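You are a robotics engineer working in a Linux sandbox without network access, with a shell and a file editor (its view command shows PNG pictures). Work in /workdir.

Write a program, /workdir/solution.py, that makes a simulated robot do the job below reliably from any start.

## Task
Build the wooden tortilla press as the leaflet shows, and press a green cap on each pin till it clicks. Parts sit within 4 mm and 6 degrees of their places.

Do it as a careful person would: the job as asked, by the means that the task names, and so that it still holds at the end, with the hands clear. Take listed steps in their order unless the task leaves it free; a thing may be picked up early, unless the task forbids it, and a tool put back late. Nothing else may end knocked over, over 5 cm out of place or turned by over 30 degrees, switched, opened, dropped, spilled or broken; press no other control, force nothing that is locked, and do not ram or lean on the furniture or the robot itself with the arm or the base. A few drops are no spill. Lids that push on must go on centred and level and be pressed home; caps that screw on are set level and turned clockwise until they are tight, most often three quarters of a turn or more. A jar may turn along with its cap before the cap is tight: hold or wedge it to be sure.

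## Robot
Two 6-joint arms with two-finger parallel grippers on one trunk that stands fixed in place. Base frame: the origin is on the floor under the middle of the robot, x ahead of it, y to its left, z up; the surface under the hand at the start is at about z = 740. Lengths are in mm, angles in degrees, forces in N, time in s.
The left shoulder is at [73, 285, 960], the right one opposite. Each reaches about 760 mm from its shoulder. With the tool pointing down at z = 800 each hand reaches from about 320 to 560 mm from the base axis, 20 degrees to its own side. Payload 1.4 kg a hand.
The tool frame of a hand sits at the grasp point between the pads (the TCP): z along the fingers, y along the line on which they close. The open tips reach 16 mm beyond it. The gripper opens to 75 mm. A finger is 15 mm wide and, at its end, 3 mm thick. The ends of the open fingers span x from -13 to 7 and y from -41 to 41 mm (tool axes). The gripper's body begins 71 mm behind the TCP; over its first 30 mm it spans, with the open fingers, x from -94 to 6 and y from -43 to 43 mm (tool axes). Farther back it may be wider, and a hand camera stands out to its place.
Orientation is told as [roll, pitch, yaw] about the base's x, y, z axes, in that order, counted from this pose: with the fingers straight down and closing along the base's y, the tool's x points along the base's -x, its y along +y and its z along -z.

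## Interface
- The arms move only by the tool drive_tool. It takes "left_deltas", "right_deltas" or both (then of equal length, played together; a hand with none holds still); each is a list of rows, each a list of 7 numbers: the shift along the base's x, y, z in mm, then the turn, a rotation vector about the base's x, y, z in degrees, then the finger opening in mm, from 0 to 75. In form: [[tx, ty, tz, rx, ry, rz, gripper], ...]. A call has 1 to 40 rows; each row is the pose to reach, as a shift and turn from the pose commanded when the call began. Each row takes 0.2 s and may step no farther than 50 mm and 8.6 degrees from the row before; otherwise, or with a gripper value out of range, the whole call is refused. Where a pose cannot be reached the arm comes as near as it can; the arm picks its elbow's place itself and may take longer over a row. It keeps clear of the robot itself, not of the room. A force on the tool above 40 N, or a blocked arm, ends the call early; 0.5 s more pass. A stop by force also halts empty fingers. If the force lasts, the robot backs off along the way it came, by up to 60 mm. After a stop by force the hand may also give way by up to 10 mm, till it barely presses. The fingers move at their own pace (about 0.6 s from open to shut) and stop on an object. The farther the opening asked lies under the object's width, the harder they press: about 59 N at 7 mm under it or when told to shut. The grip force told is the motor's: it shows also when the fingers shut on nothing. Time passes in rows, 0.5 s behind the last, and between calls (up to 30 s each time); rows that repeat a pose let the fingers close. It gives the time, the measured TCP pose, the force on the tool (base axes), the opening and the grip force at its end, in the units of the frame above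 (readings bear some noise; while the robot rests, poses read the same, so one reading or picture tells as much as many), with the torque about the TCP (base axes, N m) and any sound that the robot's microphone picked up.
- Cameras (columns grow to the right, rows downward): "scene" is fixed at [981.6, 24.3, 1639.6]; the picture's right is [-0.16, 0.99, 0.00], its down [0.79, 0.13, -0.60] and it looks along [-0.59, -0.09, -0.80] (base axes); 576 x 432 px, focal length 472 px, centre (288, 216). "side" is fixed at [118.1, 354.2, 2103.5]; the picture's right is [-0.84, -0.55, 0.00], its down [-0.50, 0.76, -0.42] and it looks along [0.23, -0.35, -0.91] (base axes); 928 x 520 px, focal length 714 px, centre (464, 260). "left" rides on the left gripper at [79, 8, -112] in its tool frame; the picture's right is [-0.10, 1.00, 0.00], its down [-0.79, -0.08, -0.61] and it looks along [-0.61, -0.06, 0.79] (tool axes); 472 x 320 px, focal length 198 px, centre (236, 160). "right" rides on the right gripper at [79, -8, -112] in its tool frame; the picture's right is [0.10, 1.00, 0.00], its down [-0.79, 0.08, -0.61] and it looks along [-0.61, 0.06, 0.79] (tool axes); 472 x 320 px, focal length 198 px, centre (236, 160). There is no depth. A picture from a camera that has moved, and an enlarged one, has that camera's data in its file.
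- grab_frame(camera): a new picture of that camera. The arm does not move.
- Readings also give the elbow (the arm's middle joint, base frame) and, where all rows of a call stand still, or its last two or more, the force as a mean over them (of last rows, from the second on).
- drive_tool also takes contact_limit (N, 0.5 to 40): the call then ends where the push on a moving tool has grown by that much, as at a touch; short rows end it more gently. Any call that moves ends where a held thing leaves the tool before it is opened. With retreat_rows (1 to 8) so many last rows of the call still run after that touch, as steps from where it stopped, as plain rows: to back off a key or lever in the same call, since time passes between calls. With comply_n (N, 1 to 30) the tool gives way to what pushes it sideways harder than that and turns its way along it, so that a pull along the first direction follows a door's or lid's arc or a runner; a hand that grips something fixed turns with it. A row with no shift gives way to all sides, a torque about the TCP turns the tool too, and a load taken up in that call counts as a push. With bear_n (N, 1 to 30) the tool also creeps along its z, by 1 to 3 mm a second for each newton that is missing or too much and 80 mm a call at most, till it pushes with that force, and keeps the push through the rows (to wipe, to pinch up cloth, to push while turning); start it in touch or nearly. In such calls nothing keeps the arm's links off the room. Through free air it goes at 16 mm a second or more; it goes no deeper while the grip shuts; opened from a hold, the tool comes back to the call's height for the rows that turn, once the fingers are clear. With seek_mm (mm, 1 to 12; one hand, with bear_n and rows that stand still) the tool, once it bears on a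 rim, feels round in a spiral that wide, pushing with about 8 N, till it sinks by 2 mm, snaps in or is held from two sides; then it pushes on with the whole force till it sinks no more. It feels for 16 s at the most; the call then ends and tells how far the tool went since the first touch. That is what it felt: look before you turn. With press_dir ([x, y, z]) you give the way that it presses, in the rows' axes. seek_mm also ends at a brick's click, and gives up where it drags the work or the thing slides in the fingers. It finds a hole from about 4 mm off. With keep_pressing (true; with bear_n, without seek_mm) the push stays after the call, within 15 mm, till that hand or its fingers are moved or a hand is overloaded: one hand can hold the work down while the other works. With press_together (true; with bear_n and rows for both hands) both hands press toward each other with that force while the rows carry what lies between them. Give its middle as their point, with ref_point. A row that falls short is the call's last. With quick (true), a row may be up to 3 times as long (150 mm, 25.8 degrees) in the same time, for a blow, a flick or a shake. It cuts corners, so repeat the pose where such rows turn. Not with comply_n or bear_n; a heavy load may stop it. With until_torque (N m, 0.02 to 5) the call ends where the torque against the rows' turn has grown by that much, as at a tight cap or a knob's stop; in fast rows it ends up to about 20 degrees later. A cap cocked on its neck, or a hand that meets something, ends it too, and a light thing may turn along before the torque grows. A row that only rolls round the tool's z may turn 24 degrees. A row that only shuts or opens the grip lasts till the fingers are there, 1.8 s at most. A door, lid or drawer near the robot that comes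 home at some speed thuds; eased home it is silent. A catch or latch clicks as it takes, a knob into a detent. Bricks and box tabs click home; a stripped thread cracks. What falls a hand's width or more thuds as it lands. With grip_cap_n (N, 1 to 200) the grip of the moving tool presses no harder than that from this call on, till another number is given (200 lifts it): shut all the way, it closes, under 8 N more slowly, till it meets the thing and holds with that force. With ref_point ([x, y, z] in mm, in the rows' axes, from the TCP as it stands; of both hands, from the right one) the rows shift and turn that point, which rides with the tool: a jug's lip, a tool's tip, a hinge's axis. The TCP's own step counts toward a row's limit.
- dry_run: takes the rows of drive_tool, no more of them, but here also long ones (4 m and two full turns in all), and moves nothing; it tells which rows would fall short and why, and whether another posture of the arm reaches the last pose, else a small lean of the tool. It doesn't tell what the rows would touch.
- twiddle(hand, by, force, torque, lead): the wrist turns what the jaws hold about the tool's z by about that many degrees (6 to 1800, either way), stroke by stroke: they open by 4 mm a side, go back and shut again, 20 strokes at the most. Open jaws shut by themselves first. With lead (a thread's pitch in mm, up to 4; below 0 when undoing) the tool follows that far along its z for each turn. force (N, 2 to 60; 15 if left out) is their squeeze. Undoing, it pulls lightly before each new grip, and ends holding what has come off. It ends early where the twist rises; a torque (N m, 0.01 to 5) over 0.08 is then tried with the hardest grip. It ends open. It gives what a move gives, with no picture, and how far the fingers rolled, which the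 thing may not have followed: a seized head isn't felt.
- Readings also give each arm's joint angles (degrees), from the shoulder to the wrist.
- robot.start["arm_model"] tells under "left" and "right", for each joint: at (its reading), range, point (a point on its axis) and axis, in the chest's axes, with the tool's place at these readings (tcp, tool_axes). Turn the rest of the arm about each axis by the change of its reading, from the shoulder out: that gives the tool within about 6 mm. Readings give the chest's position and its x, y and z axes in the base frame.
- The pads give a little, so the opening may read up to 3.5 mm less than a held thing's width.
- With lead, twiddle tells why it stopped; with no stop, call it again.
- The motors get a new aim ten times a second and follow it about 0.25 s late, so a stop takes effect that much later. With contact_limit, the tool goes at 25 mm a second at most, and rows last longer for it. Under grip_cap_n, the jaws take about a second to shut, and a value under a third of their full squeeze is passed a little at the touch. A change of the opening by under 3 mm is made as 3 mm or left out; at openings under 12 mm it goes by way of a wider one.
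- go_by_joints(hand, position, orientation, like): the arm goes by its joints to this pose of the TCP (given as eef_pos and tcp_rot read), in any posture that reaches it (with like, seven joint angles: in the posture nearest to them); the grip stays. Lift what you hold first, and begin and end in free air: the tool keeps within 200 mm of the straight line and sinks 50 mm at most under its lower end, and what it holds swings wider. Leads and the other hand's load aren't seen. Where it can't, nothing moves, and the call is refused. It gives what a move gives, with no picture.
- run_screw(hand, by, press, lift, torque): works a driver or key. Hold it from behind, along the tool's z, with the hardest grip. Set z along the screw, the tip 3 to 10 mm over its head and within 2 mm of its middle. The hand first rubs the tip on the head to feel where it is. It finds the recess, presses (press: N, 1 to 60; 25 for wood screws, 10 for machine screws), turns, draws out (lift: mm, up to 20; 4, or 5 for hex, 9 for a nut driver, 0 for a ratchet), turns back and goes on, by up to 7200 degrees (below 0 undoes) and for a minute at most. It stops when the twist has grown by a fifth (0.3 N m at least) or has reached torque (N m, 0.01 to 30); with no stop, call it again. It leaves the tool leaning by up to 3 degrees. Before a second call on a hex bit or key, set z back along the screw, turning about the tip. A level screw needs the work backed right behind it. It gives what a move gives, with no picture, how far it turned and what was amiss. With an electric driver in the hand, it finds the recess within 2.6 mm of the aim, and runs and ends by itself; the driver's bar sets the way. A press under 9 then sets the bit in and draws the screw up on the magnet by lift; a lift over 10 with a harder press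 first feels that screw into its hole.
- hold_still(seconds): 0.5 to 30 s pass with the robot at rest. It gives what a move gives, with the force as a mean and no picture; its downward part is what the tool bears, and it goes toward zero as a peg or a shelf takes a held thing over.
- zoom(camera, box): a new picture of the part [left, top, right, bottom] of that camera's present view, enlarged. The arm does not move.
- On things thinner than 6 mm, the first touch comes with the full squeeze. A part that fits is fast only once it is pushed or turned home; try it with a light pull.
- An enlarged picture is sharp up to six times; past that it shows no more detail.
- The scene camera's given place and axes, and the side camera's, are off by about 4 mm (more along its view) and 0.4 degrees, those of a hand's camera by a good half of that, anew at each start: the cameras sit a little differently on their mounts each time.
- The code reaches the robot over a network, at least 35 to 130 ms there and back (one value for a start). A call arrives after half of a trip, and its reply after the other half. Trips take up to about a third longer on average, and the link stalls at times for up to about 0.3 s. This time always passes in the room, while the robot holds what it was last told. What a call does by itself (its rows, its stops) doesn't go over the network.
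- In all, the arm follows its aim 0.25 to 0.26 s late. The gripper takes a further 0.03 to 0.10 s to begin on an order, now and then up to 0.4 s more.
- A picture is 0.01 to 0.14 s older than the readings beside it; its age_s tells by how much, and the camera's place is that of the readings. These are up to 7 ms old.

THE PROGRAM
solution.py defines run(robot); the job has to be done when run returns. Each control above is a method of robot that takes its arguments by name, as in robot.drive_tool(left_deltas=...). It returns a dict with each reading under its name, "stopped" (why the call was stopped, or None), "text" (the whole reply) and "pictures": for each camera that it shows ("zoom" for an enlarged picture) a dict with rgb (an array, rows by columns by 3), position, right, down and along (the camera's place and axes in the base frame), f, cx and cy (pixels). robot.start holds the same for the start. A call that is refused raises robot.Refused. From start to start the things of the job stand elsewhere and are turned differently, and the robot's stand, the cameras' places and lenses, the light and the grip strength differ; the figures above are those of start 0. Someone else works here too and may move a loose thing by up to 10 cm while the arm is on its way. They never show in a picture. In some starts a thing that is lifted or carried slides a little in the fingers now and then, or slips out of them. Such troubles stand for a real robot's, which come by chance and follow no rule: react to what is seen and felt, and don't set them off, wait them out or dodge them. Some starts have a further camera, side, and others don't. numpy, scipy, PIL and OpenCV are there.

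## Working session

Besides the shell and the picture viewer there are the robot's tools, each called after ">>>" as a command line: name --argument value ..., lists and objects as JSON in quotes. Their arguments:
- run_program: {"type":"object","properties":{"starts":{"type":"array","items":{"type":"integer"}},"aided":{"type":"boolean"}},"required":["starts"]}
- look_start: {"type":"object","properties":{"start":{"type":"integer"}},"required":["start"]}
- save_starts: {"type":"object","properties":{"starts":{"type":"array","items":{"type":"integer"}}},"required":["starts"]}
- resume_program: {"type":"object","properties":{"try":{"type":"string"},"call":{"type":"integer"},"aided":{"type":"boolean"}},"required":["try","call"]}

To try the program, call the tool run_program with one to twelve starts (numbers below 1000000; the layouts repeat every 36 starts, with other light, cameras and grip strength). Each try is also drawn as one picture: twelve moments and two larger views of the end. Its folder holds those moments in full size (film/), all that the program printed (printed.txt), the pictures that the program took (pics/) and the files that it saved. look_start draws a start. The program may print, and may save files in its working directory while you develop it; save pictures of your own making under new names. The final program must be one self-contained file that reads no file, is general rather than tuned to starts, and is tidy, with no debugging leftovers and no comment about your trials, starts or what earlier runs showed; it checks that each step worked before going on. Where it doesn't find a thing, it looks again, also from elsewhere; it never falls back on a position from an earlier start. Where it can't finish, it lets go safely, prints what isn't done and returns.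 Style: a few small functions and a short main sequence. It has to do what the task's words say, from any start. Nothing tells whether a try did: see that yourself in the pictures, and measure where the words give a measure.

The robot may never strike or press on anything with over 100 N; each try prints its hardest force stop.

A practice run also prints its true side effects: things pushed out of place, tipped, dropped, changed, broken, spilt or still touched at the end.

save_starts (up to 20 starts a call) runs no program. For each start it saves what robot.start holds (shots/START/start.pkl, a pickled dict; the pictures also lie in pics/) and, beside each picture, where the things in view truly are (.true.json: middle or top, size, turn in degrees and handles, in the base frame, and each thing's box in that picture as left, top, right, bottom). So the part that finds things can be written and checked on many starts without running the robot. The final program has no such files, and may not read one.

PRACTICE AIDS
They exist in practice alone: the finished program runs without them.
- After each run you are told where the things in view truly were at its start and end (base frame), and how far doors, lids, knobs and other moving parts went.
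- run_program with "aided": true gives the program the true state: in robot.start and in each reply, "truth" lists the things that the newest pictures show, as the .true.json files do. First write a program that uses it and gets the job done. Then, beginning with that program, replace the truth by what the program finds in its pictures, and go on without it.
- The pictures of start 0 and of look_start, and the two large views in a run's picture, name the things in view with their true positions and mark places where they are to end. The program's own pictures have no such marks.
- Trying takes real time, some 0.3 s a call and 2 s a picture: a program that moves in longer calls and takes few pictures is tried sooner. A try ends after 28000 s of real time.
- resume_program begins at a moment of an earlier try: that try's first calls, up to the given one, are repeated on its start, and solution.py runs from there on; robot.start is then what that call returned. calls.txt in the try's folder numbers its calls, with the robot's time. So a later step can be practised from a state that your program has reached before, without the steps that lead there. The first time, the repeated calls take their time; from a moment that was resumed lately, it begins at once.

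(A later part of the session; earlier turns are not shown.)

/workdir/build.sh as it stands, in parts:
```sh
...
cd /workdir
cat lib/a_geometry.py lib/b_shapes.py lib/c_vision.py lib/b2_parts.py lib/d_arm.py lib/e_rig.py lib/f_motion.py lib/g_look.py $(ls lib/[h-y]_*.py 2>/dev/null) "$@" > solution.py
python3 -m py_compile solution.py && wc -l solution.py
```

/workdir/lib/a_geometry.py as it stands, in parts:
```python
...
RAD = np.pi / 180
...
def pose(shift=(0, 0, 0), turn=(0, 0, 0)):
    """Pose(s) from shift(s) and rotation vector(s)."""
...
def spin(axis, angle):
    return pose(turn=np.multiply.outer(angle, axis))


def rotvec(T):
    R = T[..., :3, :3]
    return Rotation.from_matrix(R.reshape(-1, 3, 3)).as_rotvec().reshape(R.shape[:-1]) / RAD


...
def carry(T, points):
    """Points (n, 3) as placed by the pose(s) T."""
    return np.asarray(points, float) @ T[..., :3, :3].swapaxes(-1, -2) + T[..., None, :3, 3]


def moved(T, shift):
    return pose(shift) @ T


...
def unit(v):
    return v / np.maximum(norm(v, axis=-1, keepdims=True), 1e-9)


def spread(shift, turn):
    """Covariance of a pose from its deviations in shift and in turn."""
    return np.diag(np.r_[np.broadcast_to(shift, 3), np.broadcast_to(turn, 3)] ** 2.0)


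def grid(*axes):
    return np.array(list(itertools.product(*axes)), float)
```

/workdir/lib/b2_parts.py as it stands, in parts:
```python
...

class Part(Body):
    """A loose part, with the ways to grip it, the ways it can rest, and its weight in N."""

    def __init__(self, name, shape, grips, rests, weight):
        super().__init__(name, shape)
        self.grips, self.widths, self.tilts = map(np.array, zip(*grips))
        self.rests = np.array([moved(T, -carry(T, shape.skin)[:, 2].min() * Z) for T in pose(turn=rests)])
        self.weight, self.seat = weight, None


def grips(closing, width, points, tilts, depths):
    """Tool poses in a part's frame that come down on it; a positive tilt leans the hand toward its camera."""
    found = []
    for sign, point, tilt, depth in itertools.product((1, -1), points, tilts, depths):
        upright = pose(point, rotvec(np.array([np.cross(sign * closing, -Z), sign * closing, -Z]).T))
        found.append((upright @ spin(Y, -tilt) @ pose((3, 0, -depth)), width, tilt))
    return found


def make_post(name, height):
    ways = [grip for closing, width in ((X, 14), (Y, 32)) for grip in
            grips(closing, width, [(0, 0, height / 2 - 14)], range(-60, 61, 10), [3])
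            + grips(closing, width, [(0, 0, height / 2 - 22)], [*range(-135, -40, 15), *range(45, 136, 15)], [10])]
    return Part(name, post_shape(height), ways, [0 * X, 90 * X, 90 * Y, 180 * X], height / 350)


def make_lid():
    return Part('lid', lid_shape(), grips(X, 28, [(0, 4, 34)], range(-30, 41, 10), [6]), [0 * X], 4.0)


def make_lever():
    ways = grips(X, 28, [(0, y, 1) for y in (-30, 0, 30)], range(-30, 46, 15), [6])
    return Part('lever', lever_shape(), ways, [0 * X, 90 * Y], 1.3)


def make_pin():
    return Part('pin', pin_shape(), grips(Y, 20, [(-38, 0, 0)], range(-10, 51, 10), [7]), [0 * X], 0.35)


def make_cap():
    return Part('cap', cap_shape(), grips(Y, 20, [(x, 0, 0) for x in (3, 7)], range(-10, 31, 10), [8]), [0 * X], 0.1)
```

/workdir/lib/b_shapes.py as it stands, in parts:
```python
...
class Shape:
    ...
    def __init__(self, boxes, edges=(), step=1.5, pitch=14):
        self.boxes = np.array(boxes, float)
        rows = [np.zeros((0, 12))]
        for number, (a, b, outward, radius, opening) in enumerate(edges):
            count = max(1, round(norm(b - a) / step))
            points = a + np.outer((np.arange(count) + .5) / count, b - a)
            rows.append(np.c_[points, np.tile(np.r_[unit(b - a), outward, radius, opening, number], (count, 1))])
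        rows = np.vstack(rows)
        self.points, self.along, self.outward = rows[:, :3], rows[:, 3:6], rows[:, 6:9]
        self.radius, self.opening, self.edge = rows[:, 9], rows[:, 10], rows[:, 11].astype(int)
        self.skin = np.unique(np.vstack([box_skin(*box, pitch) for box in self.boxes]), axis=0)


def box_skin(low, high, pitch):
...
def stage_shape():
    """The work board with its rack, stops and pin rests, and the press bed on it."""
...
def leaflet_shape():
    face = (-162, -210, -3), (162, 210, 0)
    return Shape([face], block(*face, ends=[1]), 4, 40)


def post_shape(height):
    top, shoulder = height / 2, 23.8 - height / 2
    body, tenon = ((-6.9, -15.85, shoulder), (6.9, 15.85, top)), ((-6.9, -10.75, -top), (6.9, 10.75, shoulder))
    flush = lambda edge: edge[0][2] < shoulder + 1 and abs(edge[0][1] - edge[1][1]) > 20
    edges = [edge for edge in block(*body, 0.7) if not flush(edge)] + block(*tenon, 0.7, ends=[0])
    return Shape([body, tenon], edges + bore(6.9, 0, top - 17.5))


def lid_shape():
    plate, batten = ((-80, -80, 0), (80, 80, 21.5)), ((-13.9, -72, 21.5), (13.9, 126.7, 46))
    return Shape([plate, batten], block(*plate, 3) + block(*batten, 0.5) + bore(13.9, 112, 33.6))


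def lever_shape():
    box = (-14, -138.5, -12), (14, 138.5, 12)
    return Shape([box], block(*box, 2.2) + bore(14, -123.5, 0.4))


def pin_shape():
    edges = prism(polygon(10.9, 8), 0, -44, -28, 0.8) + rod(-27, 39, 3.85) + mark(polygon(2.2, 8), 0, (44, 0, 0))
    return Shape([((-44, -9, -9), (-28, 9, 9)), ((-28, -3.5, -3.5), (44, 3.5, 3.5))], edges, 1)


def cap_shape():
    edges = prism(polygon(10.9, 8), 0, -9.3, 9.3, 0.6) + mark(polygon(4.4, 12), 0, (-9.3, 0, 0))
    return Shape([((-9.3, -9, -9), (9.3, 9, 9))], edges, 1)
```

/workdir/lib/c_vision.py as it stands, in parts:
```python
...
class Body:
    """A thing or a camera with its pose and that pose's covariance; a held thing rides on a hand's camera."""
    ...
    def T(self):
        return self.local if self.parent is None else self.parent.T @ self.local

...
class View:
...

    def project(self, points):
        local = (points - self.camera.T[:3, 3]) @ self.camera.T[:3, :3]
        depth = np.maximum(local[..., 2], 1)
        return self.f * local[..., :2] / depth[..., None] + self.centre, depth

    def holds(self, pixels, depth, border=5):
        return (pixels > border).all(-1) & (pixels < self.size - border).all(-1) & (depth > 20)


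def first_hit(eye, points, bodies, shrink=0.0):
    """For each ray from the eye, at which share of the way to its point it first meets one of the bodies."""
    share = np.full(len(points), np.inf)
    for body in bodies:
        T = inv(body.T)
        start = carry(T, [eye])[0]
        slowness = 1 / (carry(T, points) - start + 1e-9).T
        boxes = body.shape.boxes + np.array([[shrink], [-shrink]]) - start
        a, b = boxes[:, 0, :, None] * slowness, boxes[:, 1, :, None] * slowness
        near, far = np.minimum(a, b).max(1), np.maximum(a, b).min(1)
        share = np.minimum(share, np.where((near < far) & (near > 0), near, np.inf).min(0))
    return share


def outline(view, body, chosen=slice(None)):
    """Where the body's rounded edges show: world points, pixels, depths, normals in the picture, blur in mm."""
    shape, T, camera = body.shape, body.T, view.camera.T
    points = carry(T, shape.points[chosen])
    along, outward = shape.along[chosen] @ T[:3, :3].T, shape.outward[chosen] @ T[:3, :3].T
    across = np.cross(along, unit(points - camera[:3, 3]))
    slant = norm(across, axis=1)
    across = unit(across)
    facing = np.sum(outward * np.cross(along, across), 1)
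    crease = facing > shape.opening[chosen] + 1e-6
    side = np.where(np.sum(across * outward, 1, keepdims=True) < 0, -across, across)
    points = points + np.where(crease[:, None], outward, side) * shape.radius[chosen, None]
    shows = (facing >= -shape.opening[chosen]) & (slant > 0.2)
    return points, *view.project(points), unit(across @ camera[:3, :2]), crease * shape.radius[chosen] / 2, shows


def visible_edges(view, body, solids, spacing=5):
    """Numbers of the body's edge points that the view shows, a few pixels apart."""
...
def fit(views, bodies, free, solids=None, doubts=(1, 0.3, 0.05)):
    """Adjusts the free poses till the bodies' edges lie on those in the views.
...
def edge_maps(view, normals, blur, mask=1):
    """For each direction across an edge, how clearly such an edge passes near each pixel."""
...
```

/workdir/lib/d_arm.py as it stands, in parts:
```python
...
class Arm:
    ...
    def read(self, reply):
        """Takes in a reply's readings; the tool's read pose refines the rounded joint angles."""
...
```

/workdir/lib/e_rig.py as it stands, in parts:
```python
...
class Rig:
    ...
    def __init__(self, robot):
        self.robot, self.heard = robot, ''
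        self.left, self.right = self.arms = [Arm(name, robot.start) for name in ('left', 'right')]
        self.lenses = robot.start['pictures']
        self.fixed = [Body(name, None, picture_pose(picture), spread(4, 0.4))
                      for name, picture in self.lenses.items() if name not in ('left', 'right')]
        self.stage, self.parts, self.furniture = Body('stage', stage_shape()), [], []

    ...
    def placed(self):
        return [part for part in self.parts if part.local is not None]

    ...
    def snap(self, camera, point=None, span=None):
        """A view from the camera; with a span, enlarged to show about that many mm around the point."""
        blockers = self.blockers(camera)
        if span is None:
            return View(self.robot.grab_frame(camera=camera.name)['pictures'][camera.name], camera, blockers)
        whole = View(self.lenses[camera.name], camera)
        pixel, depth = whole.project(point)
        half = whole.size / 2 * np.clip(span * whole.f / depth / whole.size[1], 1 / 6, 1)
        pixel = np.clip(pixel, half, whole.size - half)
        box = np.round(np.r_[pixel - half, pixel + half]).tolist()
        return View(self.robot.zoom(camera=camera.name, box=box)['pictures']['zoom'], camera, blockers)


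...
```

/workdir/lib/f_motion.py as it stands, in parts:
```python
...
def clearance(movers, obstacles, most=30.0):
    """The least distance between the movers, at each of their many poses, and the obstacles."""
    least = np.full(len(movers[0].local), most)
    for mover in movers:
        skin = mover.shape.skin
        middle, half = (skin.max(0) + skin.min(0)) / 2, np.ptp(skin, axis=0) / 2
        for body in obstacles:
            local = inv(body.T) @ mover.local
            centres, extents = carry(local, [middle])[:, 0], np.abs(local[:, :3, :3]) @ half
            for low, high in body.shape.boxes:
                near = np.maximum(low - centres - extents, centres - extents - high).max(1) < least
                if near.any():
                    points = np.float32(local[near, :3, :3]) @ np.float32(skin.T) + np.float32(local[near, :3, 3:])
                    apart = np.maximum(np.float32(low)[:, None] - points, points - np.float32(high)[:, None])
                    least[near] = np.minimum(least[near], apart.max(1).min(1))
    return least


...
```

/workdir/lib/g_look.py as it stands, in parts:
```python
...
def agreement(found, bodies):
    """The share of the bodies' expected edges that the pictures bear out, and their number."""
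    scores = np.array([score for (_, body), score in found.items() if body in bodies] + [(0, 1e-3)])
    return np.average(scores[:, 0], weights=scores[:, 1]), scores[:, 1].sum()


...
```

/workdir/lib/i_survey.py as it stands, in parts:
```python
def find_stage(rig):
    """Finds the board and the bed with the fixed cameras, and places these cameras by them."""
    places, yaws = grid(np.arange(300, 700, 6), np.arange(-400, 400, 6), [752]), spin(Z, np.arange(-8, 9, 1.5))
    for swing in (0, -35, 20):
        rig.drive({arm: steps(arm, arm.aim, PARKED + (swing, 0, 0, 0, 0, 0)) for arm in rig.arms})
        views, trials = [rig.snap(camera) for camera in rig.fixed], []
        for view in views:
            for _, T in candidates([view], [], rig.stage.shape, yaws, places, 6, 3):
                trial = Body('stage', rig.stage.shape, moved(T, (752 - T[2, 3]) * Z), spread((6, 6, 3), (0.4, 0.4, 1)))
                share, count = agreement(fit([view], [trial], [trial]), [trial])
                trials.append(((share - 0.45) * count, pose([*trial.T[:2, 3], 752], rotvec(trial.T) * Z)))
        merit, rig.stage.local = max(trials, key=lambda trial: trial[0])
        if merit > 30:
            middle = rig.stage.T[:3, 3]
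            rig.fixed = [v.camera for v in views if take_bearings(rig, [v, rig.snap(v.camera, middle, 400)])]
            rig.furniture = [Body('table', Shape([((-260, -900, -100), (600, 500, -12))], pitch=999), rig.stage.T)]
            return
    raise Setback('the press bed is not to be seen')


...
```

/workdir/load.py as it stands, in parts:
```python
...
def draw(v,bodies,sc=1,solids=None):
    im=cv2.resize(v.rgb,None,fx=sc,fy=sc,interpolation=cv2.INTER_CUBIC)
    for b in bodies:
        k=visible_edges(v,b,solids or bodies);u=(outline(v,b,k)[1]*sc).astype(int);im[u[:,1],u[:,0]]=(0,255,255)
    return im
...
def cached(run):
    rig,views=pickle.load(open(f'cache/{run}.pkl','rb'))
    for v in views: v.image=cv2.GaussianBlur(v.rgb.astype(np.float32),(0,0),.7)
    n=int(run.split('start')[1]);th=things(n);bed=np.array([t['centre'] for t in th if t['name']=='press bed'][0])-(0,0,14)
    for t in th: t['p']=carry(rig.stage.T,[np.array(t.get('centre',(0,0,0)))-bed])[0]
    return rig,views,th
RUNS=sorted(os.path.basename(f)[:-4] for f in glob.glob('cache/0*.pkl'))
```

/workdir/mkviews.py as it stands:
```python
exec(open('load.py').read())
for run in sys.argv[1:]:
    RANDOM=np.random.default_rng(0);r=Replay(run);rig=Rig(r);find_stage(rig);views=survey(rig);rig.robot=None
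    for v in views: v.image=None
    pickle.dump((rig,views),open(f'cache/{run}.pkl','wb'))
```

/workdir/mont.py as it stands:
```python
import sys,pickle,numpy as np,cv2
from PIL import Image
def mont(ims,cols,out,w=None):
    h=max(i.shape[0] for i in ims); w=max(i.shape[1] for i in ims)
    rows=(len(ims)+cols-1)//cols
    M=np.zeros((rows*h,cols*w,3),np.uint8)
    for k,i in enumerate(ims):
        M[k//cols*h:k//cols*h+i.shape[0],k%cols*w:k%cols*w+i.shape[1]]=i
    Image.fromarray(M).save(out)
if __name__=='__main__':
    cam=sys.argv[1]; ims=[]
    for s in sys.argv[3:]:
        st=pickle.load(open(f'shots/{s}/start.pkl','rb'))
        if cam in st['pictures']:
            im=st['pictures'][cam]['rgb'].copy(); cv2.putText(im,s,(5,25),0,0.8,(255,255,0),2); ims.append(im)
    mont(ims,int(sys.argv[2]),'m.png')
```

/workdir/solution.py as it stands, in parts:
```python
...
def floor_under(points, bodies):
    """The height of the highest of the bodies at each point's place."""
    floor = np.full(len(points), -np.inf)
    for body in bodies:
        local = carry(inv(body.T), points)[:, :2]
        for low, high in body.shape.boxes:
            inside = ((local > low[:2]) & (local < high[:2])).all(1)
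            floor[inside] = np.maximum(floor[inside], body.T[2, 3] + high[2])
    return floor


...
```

View /workdir/m.png

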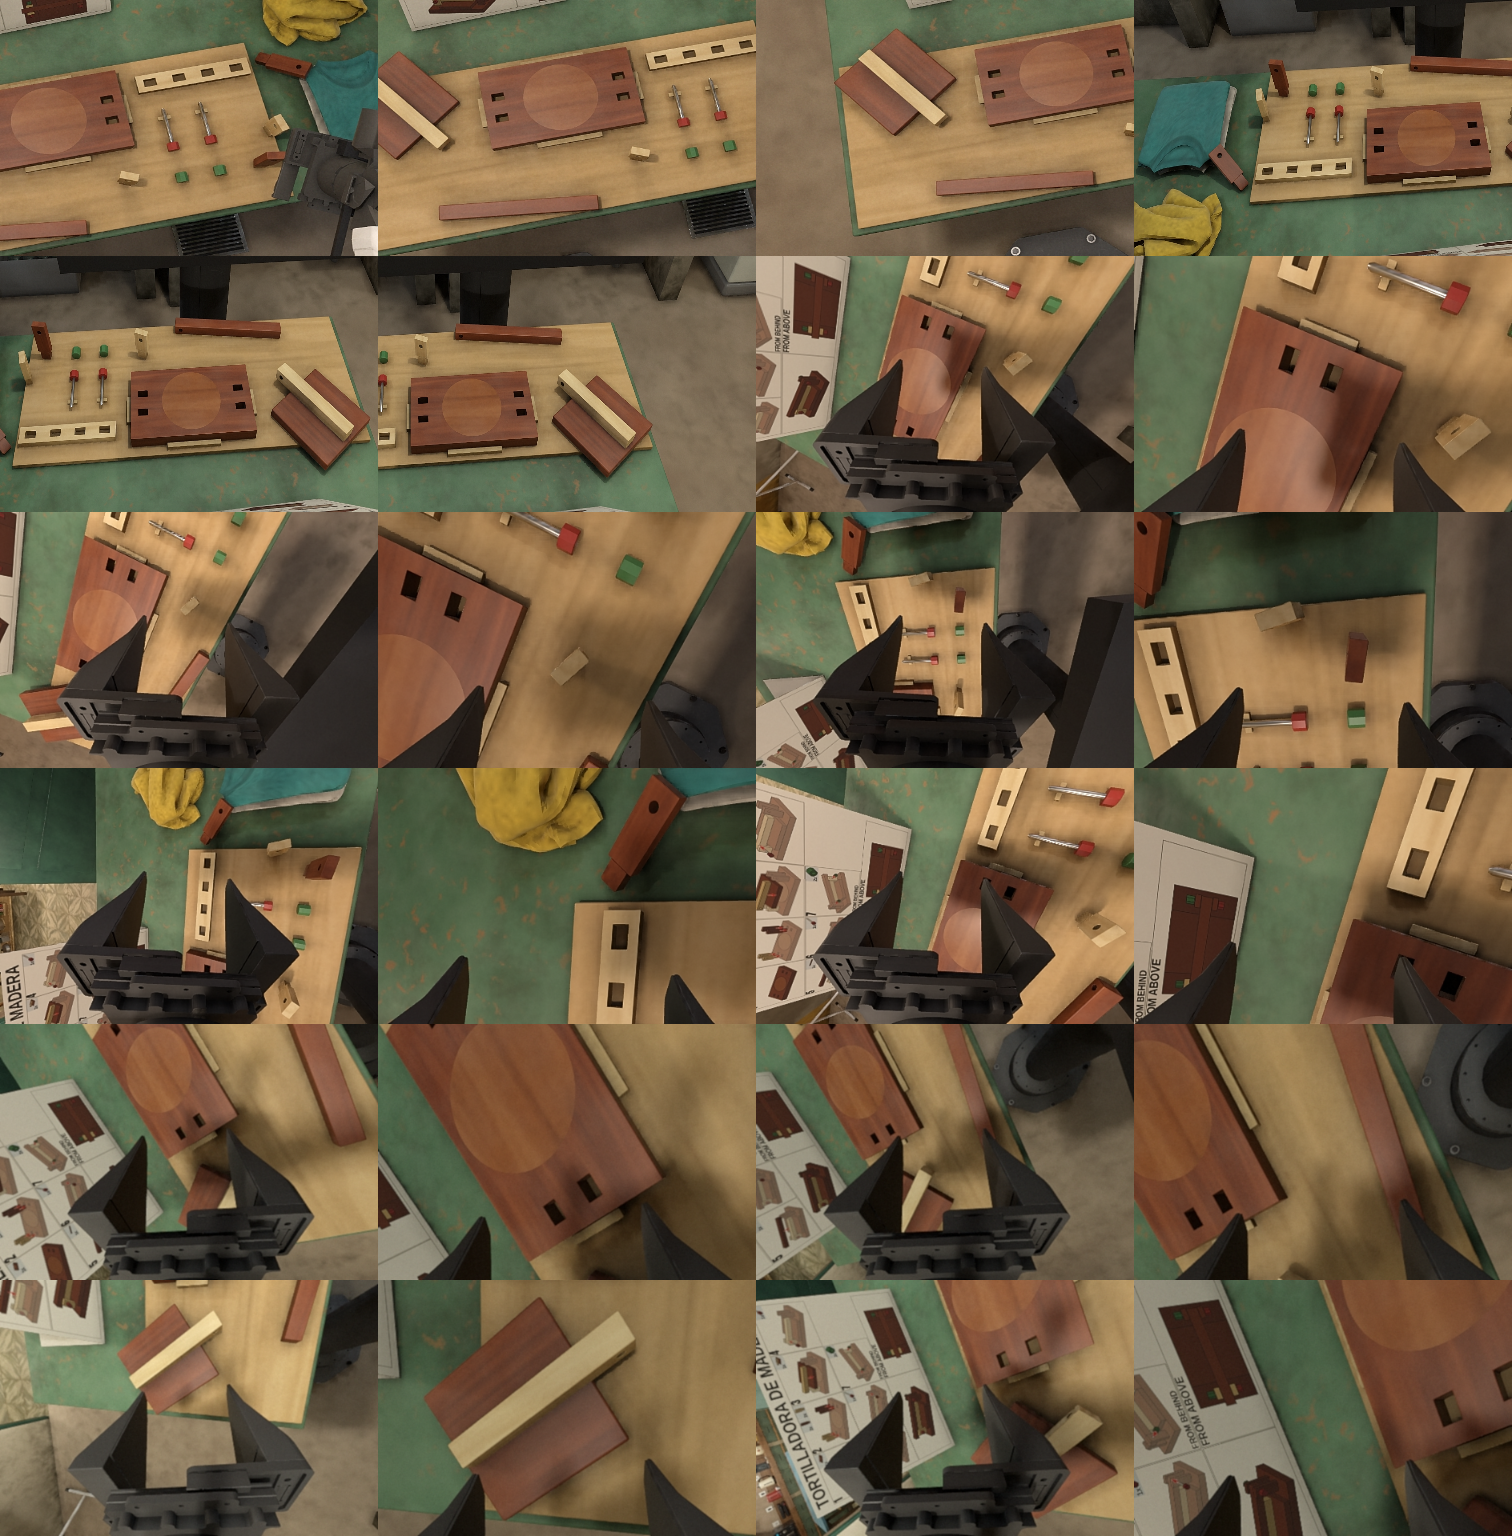

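```bash
cd /workdir && cat > t9.py <<'E'
exec(open('load.py').read())
import collections
D=collections.defaultdict(list)
for run in RUNS:
    rig,views,th=cached(run);S=rig.stage.T
    P=[(t['name'],t['p']+((-36,0,0) if 'hinge' in t['name'] else (0,0,0))) for t in th if any(k in t['name'] for k in('post','lever','pin'))]
    P+=[('bed',p) for p in carry(S,[(60,90,28),(-60,-90,28),(60,-90,28)])]+[('board',p) for p in carry(S,[(-110,0,0),(0,-170,0),(0,-330,0),(-110,-245,0)])]+[('table',p) for p in carry(S,[(120,-100,-12),(120,100,-12),(120,-350,-12)])]
    for v in views:
        for n,p in P:
            u,d=v.project(p[None])
            if v.holds(u,d)[0] and first_hit(v.camera.T[:3,3],p[None]+Z,v.blockers+[rig.stage])[0]>1:
                c=np.log(v.image[int(u[0,1]),int(u[0,0])]+12);D[n].append((c[0]-c[1],c[2]-c[1],np.exp(c[1])-12))
for n,x in D.items(): x=np.array(x);print(f'{n:12}',len(x),*np.percentile(x,[5,20,50,80,95],axis=0).T)
E
python3 t9.py
```

```text
short post   119 [0.09 0.13 0.18 0.21 0.26] [-0.46 -0.42 -0.34 -0.3  -0.25] [ 70.9   92.4  118.76 153.75 172.08]
tall post    115 [0.37 0.43 0.52 0.58 0.64] [-0.49 -0.46 -0.43 -0.25 -0.19] [23.5  33.46 49.1  65.41 84.99]
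press lever  60 [0.28 0.31 0.37 0.49 0.52] [-0.33 -0.28 -0.18 -0.15 -0.12] [ 55.75  76.4   88.56 103.86 125.41]
hinge pin    150 [0.45 0.56 0.76 0.84 0.92] [-0.17 -0.14 -0.09 -0.05 -0.03] [ 29.64  54.36  67.26  88.79 106.91]
pin cap      141 [-0.39 -0.36 -0.31 -0.26 -0.2 ] [-0.43 -0.39 -0.35 -0.28 -0.24] [ 83.28 106.9  121.3  139.29 150.32]
bed          290 [0.28 0.36 0.43 0.48 0.52] [-0.34 -0.3  -0.23 -0.17 -0.11] [ 58.79  69.86  83.34  96.11 112.42]
board        315 [0.13 0.16 0.18 0.22 0.24] [-0.39 -0.37 -0.33 -0.3  -0.28] [108.68 123.76 136.59 152.11 164.72]
table        266 [-0.24 -0.22 -0.18 -0.14 -0.  ] [-0.3  -0.26 -0.23 -0.2  -0.18] [ 89.51  99.89 111.32 127.67 140.13]
```

```bash
cd /workdir && cat > lib/h_find.py <<'E'
# ---------------------------------------------------------------- finding things

WAYS = np.vstack([Z, spin(Z, np.arange(8) * 22.5)[:, :3, 0]])
FLIPS = pose(turn=[0 * X, 180 * X, 180 * Y, 180 * Z])


def likeness(colours, hue):
    """How well colours match a hue, which is given by the logarithms of red and of blue over green."""
    logs = np.log(colours + 12)
    return np.exp(-0.5 * sum(((logs[..., k] - logs[..., 1] - mean) / width) ** 2 for k, (mean, width) in zip((0, 2), hue)))


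def clue_maps(view, known, hue, blur):
    """For each pixel, how clearly an unexplained edge runs by along each of the WAYS, and how well the hue fits."""
    unexplained = np.ones(view.size[::-1], np.float32)
    for body in known:
        _, pixels, _, normals, _, _ = outline(view, body, visible_edges(view, body, known, 3))
        lines = np.stack([pixels + normals[:, ::-1] * (-k, k) for k in (-2.5, 2.5)], 1)
        cv2.polylines(unexplained, list(np.int32(lines)), False, 0, 3)
    columns, rows = np.meshgrid(*(np.float32(np.arange(n) - c) for n, c in zip(view.size, view.centre)))
    normals = [(rows * z - view.f * y, view.f * x - columns * z) for x, y, z in (WAYS @ view.camera.T[:3, :3]).tolist()]
    maps = [edges - 0.7 * cv2.blur(edges, (int(12 * blur),) * 2) for edges in edge_maps(view, normals, blur, unexplained)]
    return np.dstack(maps + [likeness(view.image, hue)])


def free_depth(view, pixels, bodies):
    """How far the view reaches at each pixel before it meets one of the bodies."""
    blocks = grid(*(np.arange(2, n + 2, 4) for n in view.size))
    ends = carry(view.camera.T, np.c_[(blocks - view.centre) / view.f, np.ones(len(blocks))])
    depths = first_hit(view.camera.T[:3, 3], ends, bodies + view.blockers, 1).reshape(-1, (view.size[1] + 3) // 4)
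    return depths[pixels[:, 0] // 4, pixels[:, 1] // 4]


def evidence(views, known, hue, cells, size):
    """For each cell of space, the mean clues from those views in which nothing hides it."""
    total, count = np.zeros((len(cells), len(WAYS) + 1), np.float32), np.full((len(cells), 1), 0.5, np.float32)
    for view in views:
        pixels, depth = view.project(cells)
        seen = np.flatnonzero(view.holds(pixels, depth, 2))
        pixels = pixels[seen].astype(int)
        clear = depth[seen] < free_depth(view, pixels, known) + 2 * size
        if clear.any():
            maps = clue_maps(view, known, hue, 0.5 * size * view.f / np.median(depth[seen]))
            total[seen[clear]] += maps[pixels[clear, 1], pixels[clear, 0]]
            count[seen[clear]] += 1
    return total / count


def floor_under(points, bodies):
    """The height of the highest of the bodies at each point's place."""
    floor = np.full(len(points), -np.inf)
    for body in bodies:
        local = carry(inv(body.T), points)[:, :2]
        for low, high in body.shape.boxes:
            inside = ((local > low[:2]) & (local < high[:2])).all(1)
            floor[inside] = np.maximum(floor[inside], body.T[2, 3] + high[2])
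    return floor


def candidates(views, known, thing, rests, places, size, most):
    """The poses, among the resting poses at the places, that the views bear out best."""
    shape = thing.shape
    chosen = np.unique(np.c_[shape.points // (3 * size), shape.edge], axis=0, return_index=True)[1]
    chosen = chosen[::len(chosen) // 70 + 1]
    ways = np.abs(shape.along[chosen] @ rests[:, :3, :3].swapaxes(1, 2) @ WAYS.T).argmax(-1)
    ways = np.c_[ways, np.full((len(rests), len(shape.core)), len(WAYS))]
    points = np.round(carry(rests, np.vstack([shape.points[chosen], shape.core])) / size).astype(int)
    steps = np.round(places / size).astype(int)
    low, high = steps.min(0) + points.min((0, 1)), steps.max(0) + points.max((0, 1)) + 1
    cells = (np.indices(high - low).reshape(3, -1).T + low) * size
    clues, strides = evidence(views, known, thing.hue, cells, size).T.ravel(), np.cumprod([1, *(high - low)[:0:-1]])[::-1]
    starts, scores = (steps - low) @ strides, []
    for shifts in points @ strides + ways * len(cells):
        edges, hues = (sum(clues[starts + k] for k in some) / len(some) for some in np.split(shifts, [len(chosen)]))
        scores.append(edges * (hues + 0.1))
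    scores = np.array(scores)
    for _ in range(most):
        rest, place = np.unravel_index(scores.argmax(), scores.shape)
        yield moved(rests[rest], places[place])
        alike = np.sum(np.abs(np.sum(rests * rests[rest], 1)[:, :3]), 1) > 2.85
        scores[np.ix_(alike, np.abs(steps - steps[place]).max(1) <= 3)] = -1


def audition(views, known, part, T, leeway):
    """Fits a copy of the part, starting from T; returns how well it does, and the copy."""
    axes = np.kron(np.eye(2), T[:3, :3])
    trial = Body(part.name, part.shape, T, axes.T @ leeway @ axes)
    share, count = agreement(fit(views, [trial], [trial], known + [trial], (1, 0.4, 0.15, 0.05)), [trial])
    core, hues = carry(trial.T, part.shape.core), [0]
    for view in views:
        pixels, depth = view.project(core)
        seen = view.holds(pixels, depth) & (first_hit(view.camera.T[:3, 3], core, known + view.blockers, 1) > 1)
        hues.extend(likeness(view.image[tuple(pixels[seen, ::-1].astype(int).T)], part.hue))
    sunk = clearance([Body(part.name, part.shape, trial.T[None])], known)[0] < -3
    return share * count / (count + 20) * min(1, 0.5 + np.mean(hues)) * (not sunk), trial


def find(rig, part, views, middle, reach):
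    """Looks for the part within reach of the middle, resting or else leaning; returns whether it is there."""
    known, size = [rig.stage] + [other for other in rig.placed() if other is not part], part.grain
    places = middle + grid(*(np.arange(-r, r, size) for r in reach), [0])
    places[:, 2] = floor_under(places, [rig.stage] + rig.furniture)
    places = places[np.isfinite(places[:, 2])]
    for rests, leeway in ((part.rests, spread((size, size, 2), (2, 2, 8))), (part.leans, spread(6, 8))):
        turned = (spin(Z, np.arange(0, 360, part.yaw_step))[:, None] @ rests).reshape(-1, 4, 4)
        trials = [audition(views, known, part, T, leeway) for T in candidates(views, known, part, turned, places, size, 8)]
        best = max(trials, key=lambda trial: trial[0])[1]
        trials += [audition(views, known, part, best.T @ flip, leeway) for flip in FLIPS]
        merit, best = max(trials, key=lambda trial: trial[0])
        note(part.name, np.array([t[0] for t in trials]))
        if merit > 0.6:
            part.parent, part.local, part.cov = None, best.local, best.cov
            return True
    return False


E
python3 - <<'E'
s=open('lib/b_shapes.py').read()
s=s.replace("""        self.skin = np""","""        self.core = self.boxes[0].mean(0) + np.ptp(self.boxes[0], axis=0) * grid(*[(-0.25, 0.25)] * 3)
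        self.skin = np""")
open('lib/b_shapes.py','w').write(s)
s=open('lib/b2_parts.py').read()
old=s[s.index('class Part'):s.index('def grips')]
new='''LIGHT, DARK = ((0.18, 0.09), (-0.34, 0.12)), ((0.46, 0.13), (-0.3, 0.17))
RED, GREEN, WHITE = ((0.78, 0.18), (-0.09, 0.11)), ((-0.34, 0.09), (-0.36, 0.1)), ((0.07, 0.12), (-0.1, 0.12))


class Part(Body):
    """A loose thing, with its hue, the ways it can rest and be gripped, and its weight in N."""

    def __init__(self, name, shape, hue, rests, grips=(), weight=0):
        super().__init__(name, shape)
        self.hue, self.weight, self.seat = hue, weight, None
        self.grips, self.widths, self.tilts = (np.array([grip[k] for grip in grips]) for k in range(3))
        radius = norm(shape.skin, axis=1).max()
        self.grain = 4 if radius < 200 else 8
        self.yaw_step = min(20, 2.2 * self.grain / radius / RAD)
        self.rests = grounded(shape, pose(turn=rests))
        leans = [spin(axis, angle) @ T for T in self.rests for axis in (X, Y) for angle in (-25, 25)]
        self.leans = grounded(shape, np.array(leans))


def grounded(shape, poses):
    return moved(poses, -carry(poses, shape.skin)[..., 2].min(-1)[:, None] * Z)


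'''
s=s.replace(old,new)
s=s.replace("def make_post(name, height):","def make_post(name, height, hue):").replace("post_shape(height), ways, [0 * X, 90 * X, 90 * Y, 180 * X], height","post_shape(height), hue, [0 * X, 90 * X, 90 * Y], ways, height")
s=s.replace("lid_shape(), grips(X, 28, [(0, 4, 34)], range(-30, 41, 10), [6]), [0 * X], 4.0","lid_shape(), DARK, [0 * X], grips(X, 28, [(0, 4, 34)], range(-30, 41, 10), [6]), 4.0")
s=s.replace("lever_shape(), ways, [0 * X, 90 * Y], 1.3","lever_shape(), DARK, [0 * X, 90 * Y], ways, 1.3")
s=s.replace("pin_shape(), grips(Y, 20, [(-38, 0, 0)], range(-10, 51, 10), [7]), [0 * X], 0.35","pin_shape(), RED, [0 * X], grips(Y, 20, [(-38, 0, 0)], range(-10, 51, 10), [7]), 0.35")
s=s.replace("cap_shape(), grips(Y, 20, [(x, 0, 0) for x in (3, 7)], range(-10, 31, 10), [8]), [0 * X], 0.1","cap_shape(), GREEN, [0 * X], grips(Y, 20, [(x, 0, 0) for x in (3, 7)], range(-10, 31, 10), [8]), 0.1")
s=s.rstrip()+'''


def make_leaflet():
    return Part('leaflet', leaflet_shape(), WHITE, [-54 * Y])


'''
open('lib/b2_parts.py','w').write(s)
s=open('lib/i_survey.py').read()
s=s.replace("for _, T in candidates([view], [], rig.stage.shape, yaws, places, 6, 3):","for T in candidates([view], [], rig.stage, yaws, places, 6, 3):").replace("moved(T, (752 - T[2, 3]) * Z)","T")
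open('lib/i_survey.py','w').write(s)
s=open('lib/e_rig.py').read()
s=s.replace("Body('stage', stage_shape())","Part('stage', stage_shape(), DARK, [0 * X])")
open('lib/e_rig.py','w').write(s)
E
cat >> load.py <<'E'
def note(*a): print(*[round(float(x),2) if isinstance(x,(float,np.floating)) else x for x in a])
E
cat > t10.py <<'E'
exec(open('load.py').read())
for run in sys.argv[1:] or RUNS:
    rig,views,th=cached(run);S=rig.stage.T;T=S;rig.stage=Part('stage',stage_shape(),DARK,[0*X]);rig.stage.local=S
    rig.parts=[make_leaflet(),make_lid(),make_lever(),make_pin(),make_pin(),make_cap(),make_cap()]+[make_post(*a) for a in [('tall',99.8,DARK)]*2+[('short',74.6,LIGHT)]*2]
    print(run)
    for p in rig.parts:
        t=time.time();ok=find(rig,p,views,*((carry(S,[(260,0,0)])[0],(100,250)) if p.name=='leaflet' else (carry(S,[(0,-50,0)])[0],(240,480))))
        if not ok: print('   MISSING',p.name);continue
        c=carry(p.T,[(p.shape.skin.max(0)+p.shape.skin.min(0))/2])[0];m=[x['p']-c for x in th if {'pin':'hinge'}.get(p.name,p.name) in x['name']]
        print('   ',p.name,min(m,key=norm) if m else c,rotvec(p.T),round(time.time()-t,1))
    mont([draw(v,rig.placed(),1,rig.placed()+[rig.stage]) for v in views[:3]],3,f'cache/{run}.png')
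E
python3 t10.py 015_start75
```

```text
015_start75
leaflet [0.77 0.51 0.53 0.32 0.5  0.42 0.43 0.42 0.83 0.59 0.59 0.83]
    leaflet [831.71 -48.13 884.66] [  0.96 -59.98   1.98] 4.9
lid [0.85 0.58 0.55 0.85 0.   0.   0.   0.85 0.85 0.   0.   0.63]
    lid [-0.32 -0.43  0.4 ] [  0.17   0.03 126.05] 8.0
lever [0.87 0.85 0.72 0.69 0.   0.64 0.66 0.85 0.87 0.85 0.86 0.85]
    lever [-0.17 -0.57 -0.21] [ 0.08  1.37 -7.41] 7.5
pin [0.76 0.76 0.46 0.57 0.56 0.4  0.   0.   0.76 0.76 0.   0.  ]
    pin [0.24 0.09 0.57] [-1.1   0.91  0.03] 5.6
pin [0.76 0.56 0.   0.   0.44 0.36 0.67 0.35 0.75 0.75 0.   0.  ]
    pin [0.1  0.04 0.4 ] [-0.18  1.08 -0.12] 5.2
cap [0.78 0.54 0.67 0.48 0.   0.37 0.51 0.73 0.78 0.78 0.72 0.72]
    cap [ 0.15  0.18 -0.09] [-0.52  2.58 -0.22] 5.0
cap [0.67 0.48 0.37 0.51 0.54 0.29 0.15 0.31 0.67 0.67 0.72 0.72]
    cap [ 0.16  0.07 -0.34] [-0.03  1.86  0.11] 5.2
tall [0.81 0.72 0.   0.44 0.   0.8  0.27 0.   0.8  0.6  0.58 0.81]
    tall [ 0.25  0.14 -0.8 ] [  0.57   0.29 170.07] 7.6
tall [0.   0.44 0.   0.27 0.   0.   0.   0.18 0.44 0.39 0.39 0.47]
tall [0.73 0.44 0.36 0.31 0.2  0.32 0.18 0.31 0.73 0.45 0.46 0.73]
    tall [-0.32  0.55 -0.25] [  71.09   30.99 -114.89] 17.1
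short [0.78 0.78 0.78 0.37 0.78 0.5  0.   0.   0.78 0.53 0.54 0.78]
    short [ 0.16  0.04 -0.68] [  0.24   0.27 156.46] 7.2
short [0.78 0.37 0.5  0.   0.   0.54 0.   0.31 0.78 0.66 0.65 0.77]
    short [ 0.28  0.45 -0.86] [ -0.72  -0.12 -77.91] 7.6
```

```bash
cd /workdir && sed -i 's/face = (-162, -210, -3), (162, 210, 0)/face = (-151, -210, -3), (151, 210, 0)/' lib/b_shapes.py && sed -i 's/WHITE, \[-54 \* Y\]/WHITE, [-60 * Y]/' lib/b2_parts.py && python3 -m cProfile -s tottime t10.py 015_start45 | cut -c1-150 | head -48
```

```text
         531696 function calls (516666 primitive calls) in 0.411 seconds

   Ordered by: internal time

   ncalls  tottime  percall  cumtime  percall filename:lineno(function)
    65/62    0.042    0.001    0.045    0.001 {built-in method _imp.create_dynamic}
      372    0.033    0.000    0.033    0.000 {built-in method marshal.loads}
       61    0.016    0.000    0.016    0.000 {built-in method builtins.compile}
      736    0.011    0.000    0.011    0.000 {method 'read' of '_io.BufferedReader' objects}
    65/39    0.009    0.000    0.151    0.004 {built-in method _imp.exec_dynamic}
  699/112    0.007    0.000    0.020    0.000 _parser.py:511(_parse)
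  621/582    0.007    0.000    0.037    0.000 {built-in method builtins.__build_class__}
      241    0.007    0.000    0.007    0.000 {built-in method builtins.eval}
      372    0.006    0.000    0.039    0.000 <frozen importlib._bootstrap_external>:779(_compile_bytecode)
56508/55190    0.006    0.000    0.006    0.000 {built-in method builtins.len}
 1288/112    0.006    0.000    0.013    0.000 _compiler.py:37(_compile)
     4619    0.005    0.000    0.008    0.000 <frozen importlib._bootstrap_external>:131(_path_join)
      738    0.005    0.000    0.005    0.000 {built-in method _io.open_code}
     2089    0.005    0.000    0.005    0.000 {built-in method posix.stat}
      870    0.005    0.000    0.018    0.000 <frozen importlib._bootstrap_external>:1621(find_spec)
    38059    0.004    0.000    0.005    0.000 {built-in method builtins.isinstance}
      124    0.004    0.000    0.008    0.000 inspect.py:900(cleandoc)
     1408    0.004    0.000    0.009    0.000 _docscrape.py:168(_is_at_section)
    28355    0.004    0.000    0.004    0.000 {method 'append' of 'list' objects}
 4017/103    0.004    0.000    0.009    0.000 copy.py:119(deepcopy)
    399/1    0.004    0.000    0.412    0.412 {built-in method builtins.exec}
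     1854    0.004    0.000    0.010    0.000 _docscrape.py:67(read_to_condition)
     1600    0.004    0.000    0.004    0.000 {method 'sub' of 're.Pattern' objects}
      977    0.004    0.000    0.004    0.000 {method 'findall' of 're.Pattern' objects}
       91    0.004    0.000    0.006    0.000 <frozen abc>:105(__new__)
2832/2408    0.003    0.000    0.009    0.000 {built-in method __new__ of type object at 0x7ff9831d9c40}
    20007    0.003    0.000    0.003    0.000 {method 'strip' of 'str' objects}
    13730    0.003    0.000    0.003    0.000 {built-in method builtins.getattr}
      424    0.003    0.000    0.006    0.000 enum.py:252(__set_name__)
      784    0.003    0.000    0.008    0.000 <frozen importlib._bootstrap>:304(acquire)
     8833    0.003    0.000    0.003    0.000 {method 'join' of 'str' objects}
       57    0.002    0.000    0.903    0.016 __init__.py:1(<module>)
     9967    0.002    0.000    0.004    0.000 _parser.py:167(__getitem__)
    16854    0.002    0.000    0.002    0.000 {method 'startswith' of 'str' objects}
      374    0.002    0.000    0.069    0.000 <frozen importlib._bootstrap_external>:1090(get_code)
      479    0.002    0.000    0.026    0.000 <frozen importlib._bootstrap>:1240(_find_spec)
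      977    0.002    0.000    0.011    0.000 textwrap.py:419(dedent)
    482/8    0.002    0.000    0.393    0.049 <frozen importlib._bootstrap>:1349(_find_and_load)
    10573    0.002    0.000    0.003    0.000 _docscrape.py:64(eof)
    13594    0.002    0.000    0.002    0.000 {method 'rstrip' of 'str' objects}
        4    0.002    0.001    0.003    0.001 _codata.py:1993(parse_constants_2002to2014)
7635/7023    0.002    0.000    0.103    0.000 {built-in method builtins.hasattr}
      457    0.002    0.000    0.003    0.000 _compiler.py:241(_optimize_charset)
```

```bash
cd /workdir && python3 - <<'E'
s=open('lib/c_vision.py').read()
old=s[s.index('    def project(self'):s.index('def outline')]
new='''    def project(self, points):
        x, y, z = (inv(self.camera.T)[:3, :3] @ points.T).astype(np.float32) + np.float32(inv(self.camera.T)[:3, 3:])
        depth = np.maximum(z, 1)
        return np.array([self.f * x / depth + self.centre[0], self.f * y / depth + self.centre[1]]).T, depth

    def holds(self, pixels, depth, border=5):
        (u, v), (width, height) = pixels.T, self.size - border
        return (u > border) & (v > border) & (u < width) & (v < height) & (depth > 20)


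def first_hit(eye, points, bodies, shrink=0.0):
    """For each ray from the eye, at which share of the way to its point it first meets one of the bodies."""
    share, ways = np.full(len(points), np.inf), unit(points - eye)
    for body in bodies:
        T = inv(body.T)
        start = T[:3, :3] @ eye + T[:3, 3]
        towards = (body.shape.middle - start) @ T[:3, :3]
        rays = np.flatnonzero((ways @ towards) ** 2 > towards @ towards - body.shape.half @ body.shape.half)
        if len(rays):
            slowness = 1 / (T[:3, :3] @ (points[rays] - eye).T + 1e-9)
            boxes = body.shape.boxes + np.array([[shrink], [-shrink]]) - start
            a, b = (boxes[:, k].T[..., None] * slowness[:, None] for k in (0, 1))
            near, far = functools.reduce(np.maximum, np.minimum(a, b)), functools.reduce(np.minimum, np.maximum(a, b))
            share[rays] = np.minimum(share[rays], np.where((near < far) & (near > 0), near, np.inf).min(0))
    return share


'''
s=s.replace(old,new);open('lib/c_vision.py','w').write(s)
s=open('lib/b_shapes.py').read()
s=s.replace("for box in self.boxes]), axis=0)\n","for box in self.boxes]), axis=0)\n        self.middle, self.half = (self.skin.max(0) + self.skin.min(0)) / 2, np.ptp(self.skin, axis=0) / 2\n")
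open('lib/b_shapes.py','w').write(s)
s=open('lib/f_motion.py').read()
s=s.replace("""        skin = mover.shape.skin
        middle, half = (skin.max(0) + skin.min(0)) / 2, np.ptp(skin, axis=0) / 2
""","""        skin, middle, half = mover.shape.skin, mover.shape.middle, mover.shape.half
""")
open('lib/f_motion.py','w').write(s)
E
python3 mkviews.py 015_start{38,75,40,77} & python3 mkviews.py 015_start{42,43,45,47}; wait;P=1 python3 t10.py 015_start47 | cut -c1-150
```

```text
015_start47Traceback (most recent call last):
  File "/workdir/mkviews.py", line 3, in <module>
    RANDOM=np.random.default_rng(0);r=Replay(run);rig=Rig(r);find_stage(rig);views=survey(rig);rig.robot=None
                                                             ~~~~~~~~~~^^^^^
  File "lib/i_survey.py", line 15, in find_stage
    rig.fixed = [v.camera for v in views if take_bearings(rig, [v, rig.snap(v.camera, middle, 400)])]
                                                                   ~~~~~~~~^^^^^^^^^^^^^^^^^^^^^^^
  File "lib/e_rig.py", line 57, in snap
    half = whole.size / 2 * np.clip(span * whole.f / depth / whole.size[1], 1 / 6, 1)
           ~~~~~~~~~~~~~~~^~~~~~~~~~~~~~~~~~~~~~~~~~~~~~~~~~~~~~~~~~~~~~~~~~~~~~~~~~~
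ValueError: operands could not be broadcast together with shapes (2,) (3,) 
Traceback (most recent call last):
  File "/workdir/mkviews.py", line 3, in <module>
    RANDOM=np.random.default_rng(0);r=Replay(run);rig=Rig(r);find_stage(rig);views=survey(rig);rig.robot=None
                                                             ~~~~~~~~~~^^^^^
  File "lib/i_survey.py", line 15, in find_stage
    rig.fixed = [v.camera for v in views if take_bearings(rig, [v, rig.snap(v.camera, middle, 400)])]
                                                                   ~~~~~~~~^^^^^^^^^^^^^^^^^^^^^^^
  File "lib/e_rig.py", line 57, in snap
    half = whole.size / 2 * np.clip(span * whole.f / depth / whole.size[1], 1 / 6, 1)
           ~~~~~~~~~~~~~~~^~~~~~~~~~~~~~~~~~~~~~~~~~~~~~~~~~~~~~~~~~~~~~~~~~~~~~~~~~~
ValueError: operands could not be broadcast together with shapes (2,) (3,) 
Traceback (most recent call last):
  File "/workdir/t10.py", line 8, in <module>
    t=time.time();ok=find(rig,p,views,*((carry(S,[(260,0,0)])[0],(100,250)) if p.name=='leaflet' else (carry(S,[(0,-50,0)])[0],(240,480))))
                     ~~~~^^^^^^^^^^^^^^^^^^^^^^^^^^^^^^^^^^^^^^^^^^^^^^^^^^^^^^^^^^^^^^^^^^^^^^^^^^^^^^^^^^^^^^^^^^^^^^^^^^^^^^^^^^^^^^^^^^
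  File "lib/h_find.py", line 108, in find
    trials = [audition(views, known, part, T, leeway) for T in candidates(views, known, part, turned, places, size, 8)]
                                                               ~~~~~~~~~~^^^^^^^^^^^^^^^^^^^^^^^^^^^^^^^^^^^^^^^^^^^^^
  File "lib/h_find.py", line 71, in candidates
    clues, strides = evidence(views, known, thing.hue, cells, size).T.ravel(), np.cumprod([1, *(high - low)[:0:-1]])[::-1]
                     ~~~~~~~~^^^^^^^^^^^^^^^^^^^^^^^^^^^^^^^^^^^^^^
  File "lib/h_find.py", line 41, in evidence
    clear = depth[seen] < free_depth(view, pixels, known) + 2 * size
                          ~~~~~~~~~~^^^^^^^^^^^^^^^^^^^^^
  File "lib/h_find.py", line 30, in free_depth
    depths = first_hit(view.camera.T[:3, 3], ends, bodies + view.blockers, 1).reshape(-1, (view.size[1] + 3) // 4)
             ~~~~~~~~~^^^^^^^^^^^^^^^^^^^^^^^^^^^^^^^^^^^^^^^^^^^^^^^^^^^^^^^
  File "lib/c_vision.py", line 43, in first_hit
    towards = (body.shape.middle - start) @ T[:3, :3]
               ^^^^^^^^^^^^^^^^^
AttributeError: 'Shape' object has no attribute 'middle'
```

```bash
cd /workdir && sed -i 's/        pixel, depth = whole.project(point)/        (pixel,), (depth,) = whole.project(point[None])/' lib/e_rig.py && (python3 mkviews.py 015_start{38,75,40,77} & python3 mkviews.py 015_start{42,43,45,47}; wait);P=1 python3 t10.py 015_start47 | cut -c1-150
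```

```text
015_start47
leaflet [0.84 0.51 0.34 0.58 0.48 0.28 0.34 0.33 0.84 0.47 0.47 0.84]
    leaflet [ 821.09 -191.31  875.28] [  4.09 -59.69   7.2 ] 2.8
lid [0.87 0.87 0.47 0.87 0.43 0.   0.27 0.   0.87 0.   0.   0.48]
    lid [-0.06 -0.15  0.54] [ 0.27  0.21 99.74] 4.2
lever [0.93 0.93 0.   0.67 0.   0.72 0.   0.   0.93 0.93 0.93 0.93]
    lever [ 0.24 -0.34  0.25] [179.67   5.38  -1.06] 4.2
pin [0.81 0.8  0.   0.45 0.45 0.   0.4  0.45 0.81 0.81 0.3  0.3 ]
    pin [0.25 0.04 0.39] [-0.4   1.26 -0.03] 3.0
pin [0.8  0.45 0.   0.6  0.41 0.   0.32 0.34 0.8  0.8  0.   0.  ]
    pin [ 0.11 -0.07 -0.09] [0.44 0.4  0.08] 2.9
cap [0.82 0.86 0.   0.58 0.8  0.83 0.85 0.86 0.86 0.86 0.85 0.85]
    cap [-0.24 -0.07 -0.2 ] [  0.46  -0.85 178.81] 2.8
cap [0.82 0.   0.83 0.85 0.41 0.   0.3  0.26 0.87 0.87 0.82 0.82]
    cap [ 0.13  0.16 -0.02] [-0.66  3.18 -0.66] 2.8
tall [0.86 0.88 0.85 0.88 0.48 0.35 0.36 0.88 0.88 0.   0.   0.88]
    tall [-0.09  0.25 -0.88] [ -0.49  -0.53 -41.31] 4.5
tall [0.86 0.85 0.48 0.35 0.36 0.39 0.49 0.3  0.86 0.63 0.63 0.86]
    tall [ 0.08  0.06 -1.35] [  0.16   0.32 138.51] 4.4
short [0.88 0.88 0.81 0.44 0.43 0.55 0.   0.53 0.88 0.44 0.44 0.88]
    short [-0.75 -0.69  0.01] [ 39.9   82.28 -39.45] 3.9
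short [0.81 0.44 0.   0.   0.   0.8  0.   0.   0.81 0.62 0.61 0.81]
    short [-0.04  0.37 -0.73] [  -0.12    0.1  -103.95] 4.0
         17805518 function calls (17804853 primitive calls) in 37.050 seconds

   Ordered by: internal time
   List reduced from 717 to 14 due to restriction <14>

   ncalls  tottime  percall  cumtime  percall filename:lineno(function)
       11    4.195    0.381   20.016    1.820 lib/h_find.py:34(evidence)
    17721    3.470    0.000    7.907    0.000 lib/c_vision.py:37(first_hit)
   227269    2.486    0.000    2.486    0.000 {method 'reduce' of 'numpy.ufunc' objects}
    24637    2.362    0.000    3.577    0.000 lib/c_vision.py:27(project)
      264    2.180    0.008    5.337    0.020 lib/c_vision.py:159(edge_maps)
   110462    1.424    0.000    1.424    0.000 {built-in method numpy.array}
    21205    1.059    0.000    5.852    0.000 lib/c_vision.py:54(outline)
     2400    0.879    0.000    0.879    0.000 {GaussianBlur}
     7675    0.800    0.000    0.800    0.000 {blur}
      792    0.784    0.001    0.784    0.001 {built-in method numpy._core._multiarray_umath.c_einsum}
      264    0.676    0.003    2.967    0.011 lib/h_find.py:26(free_depth)
```

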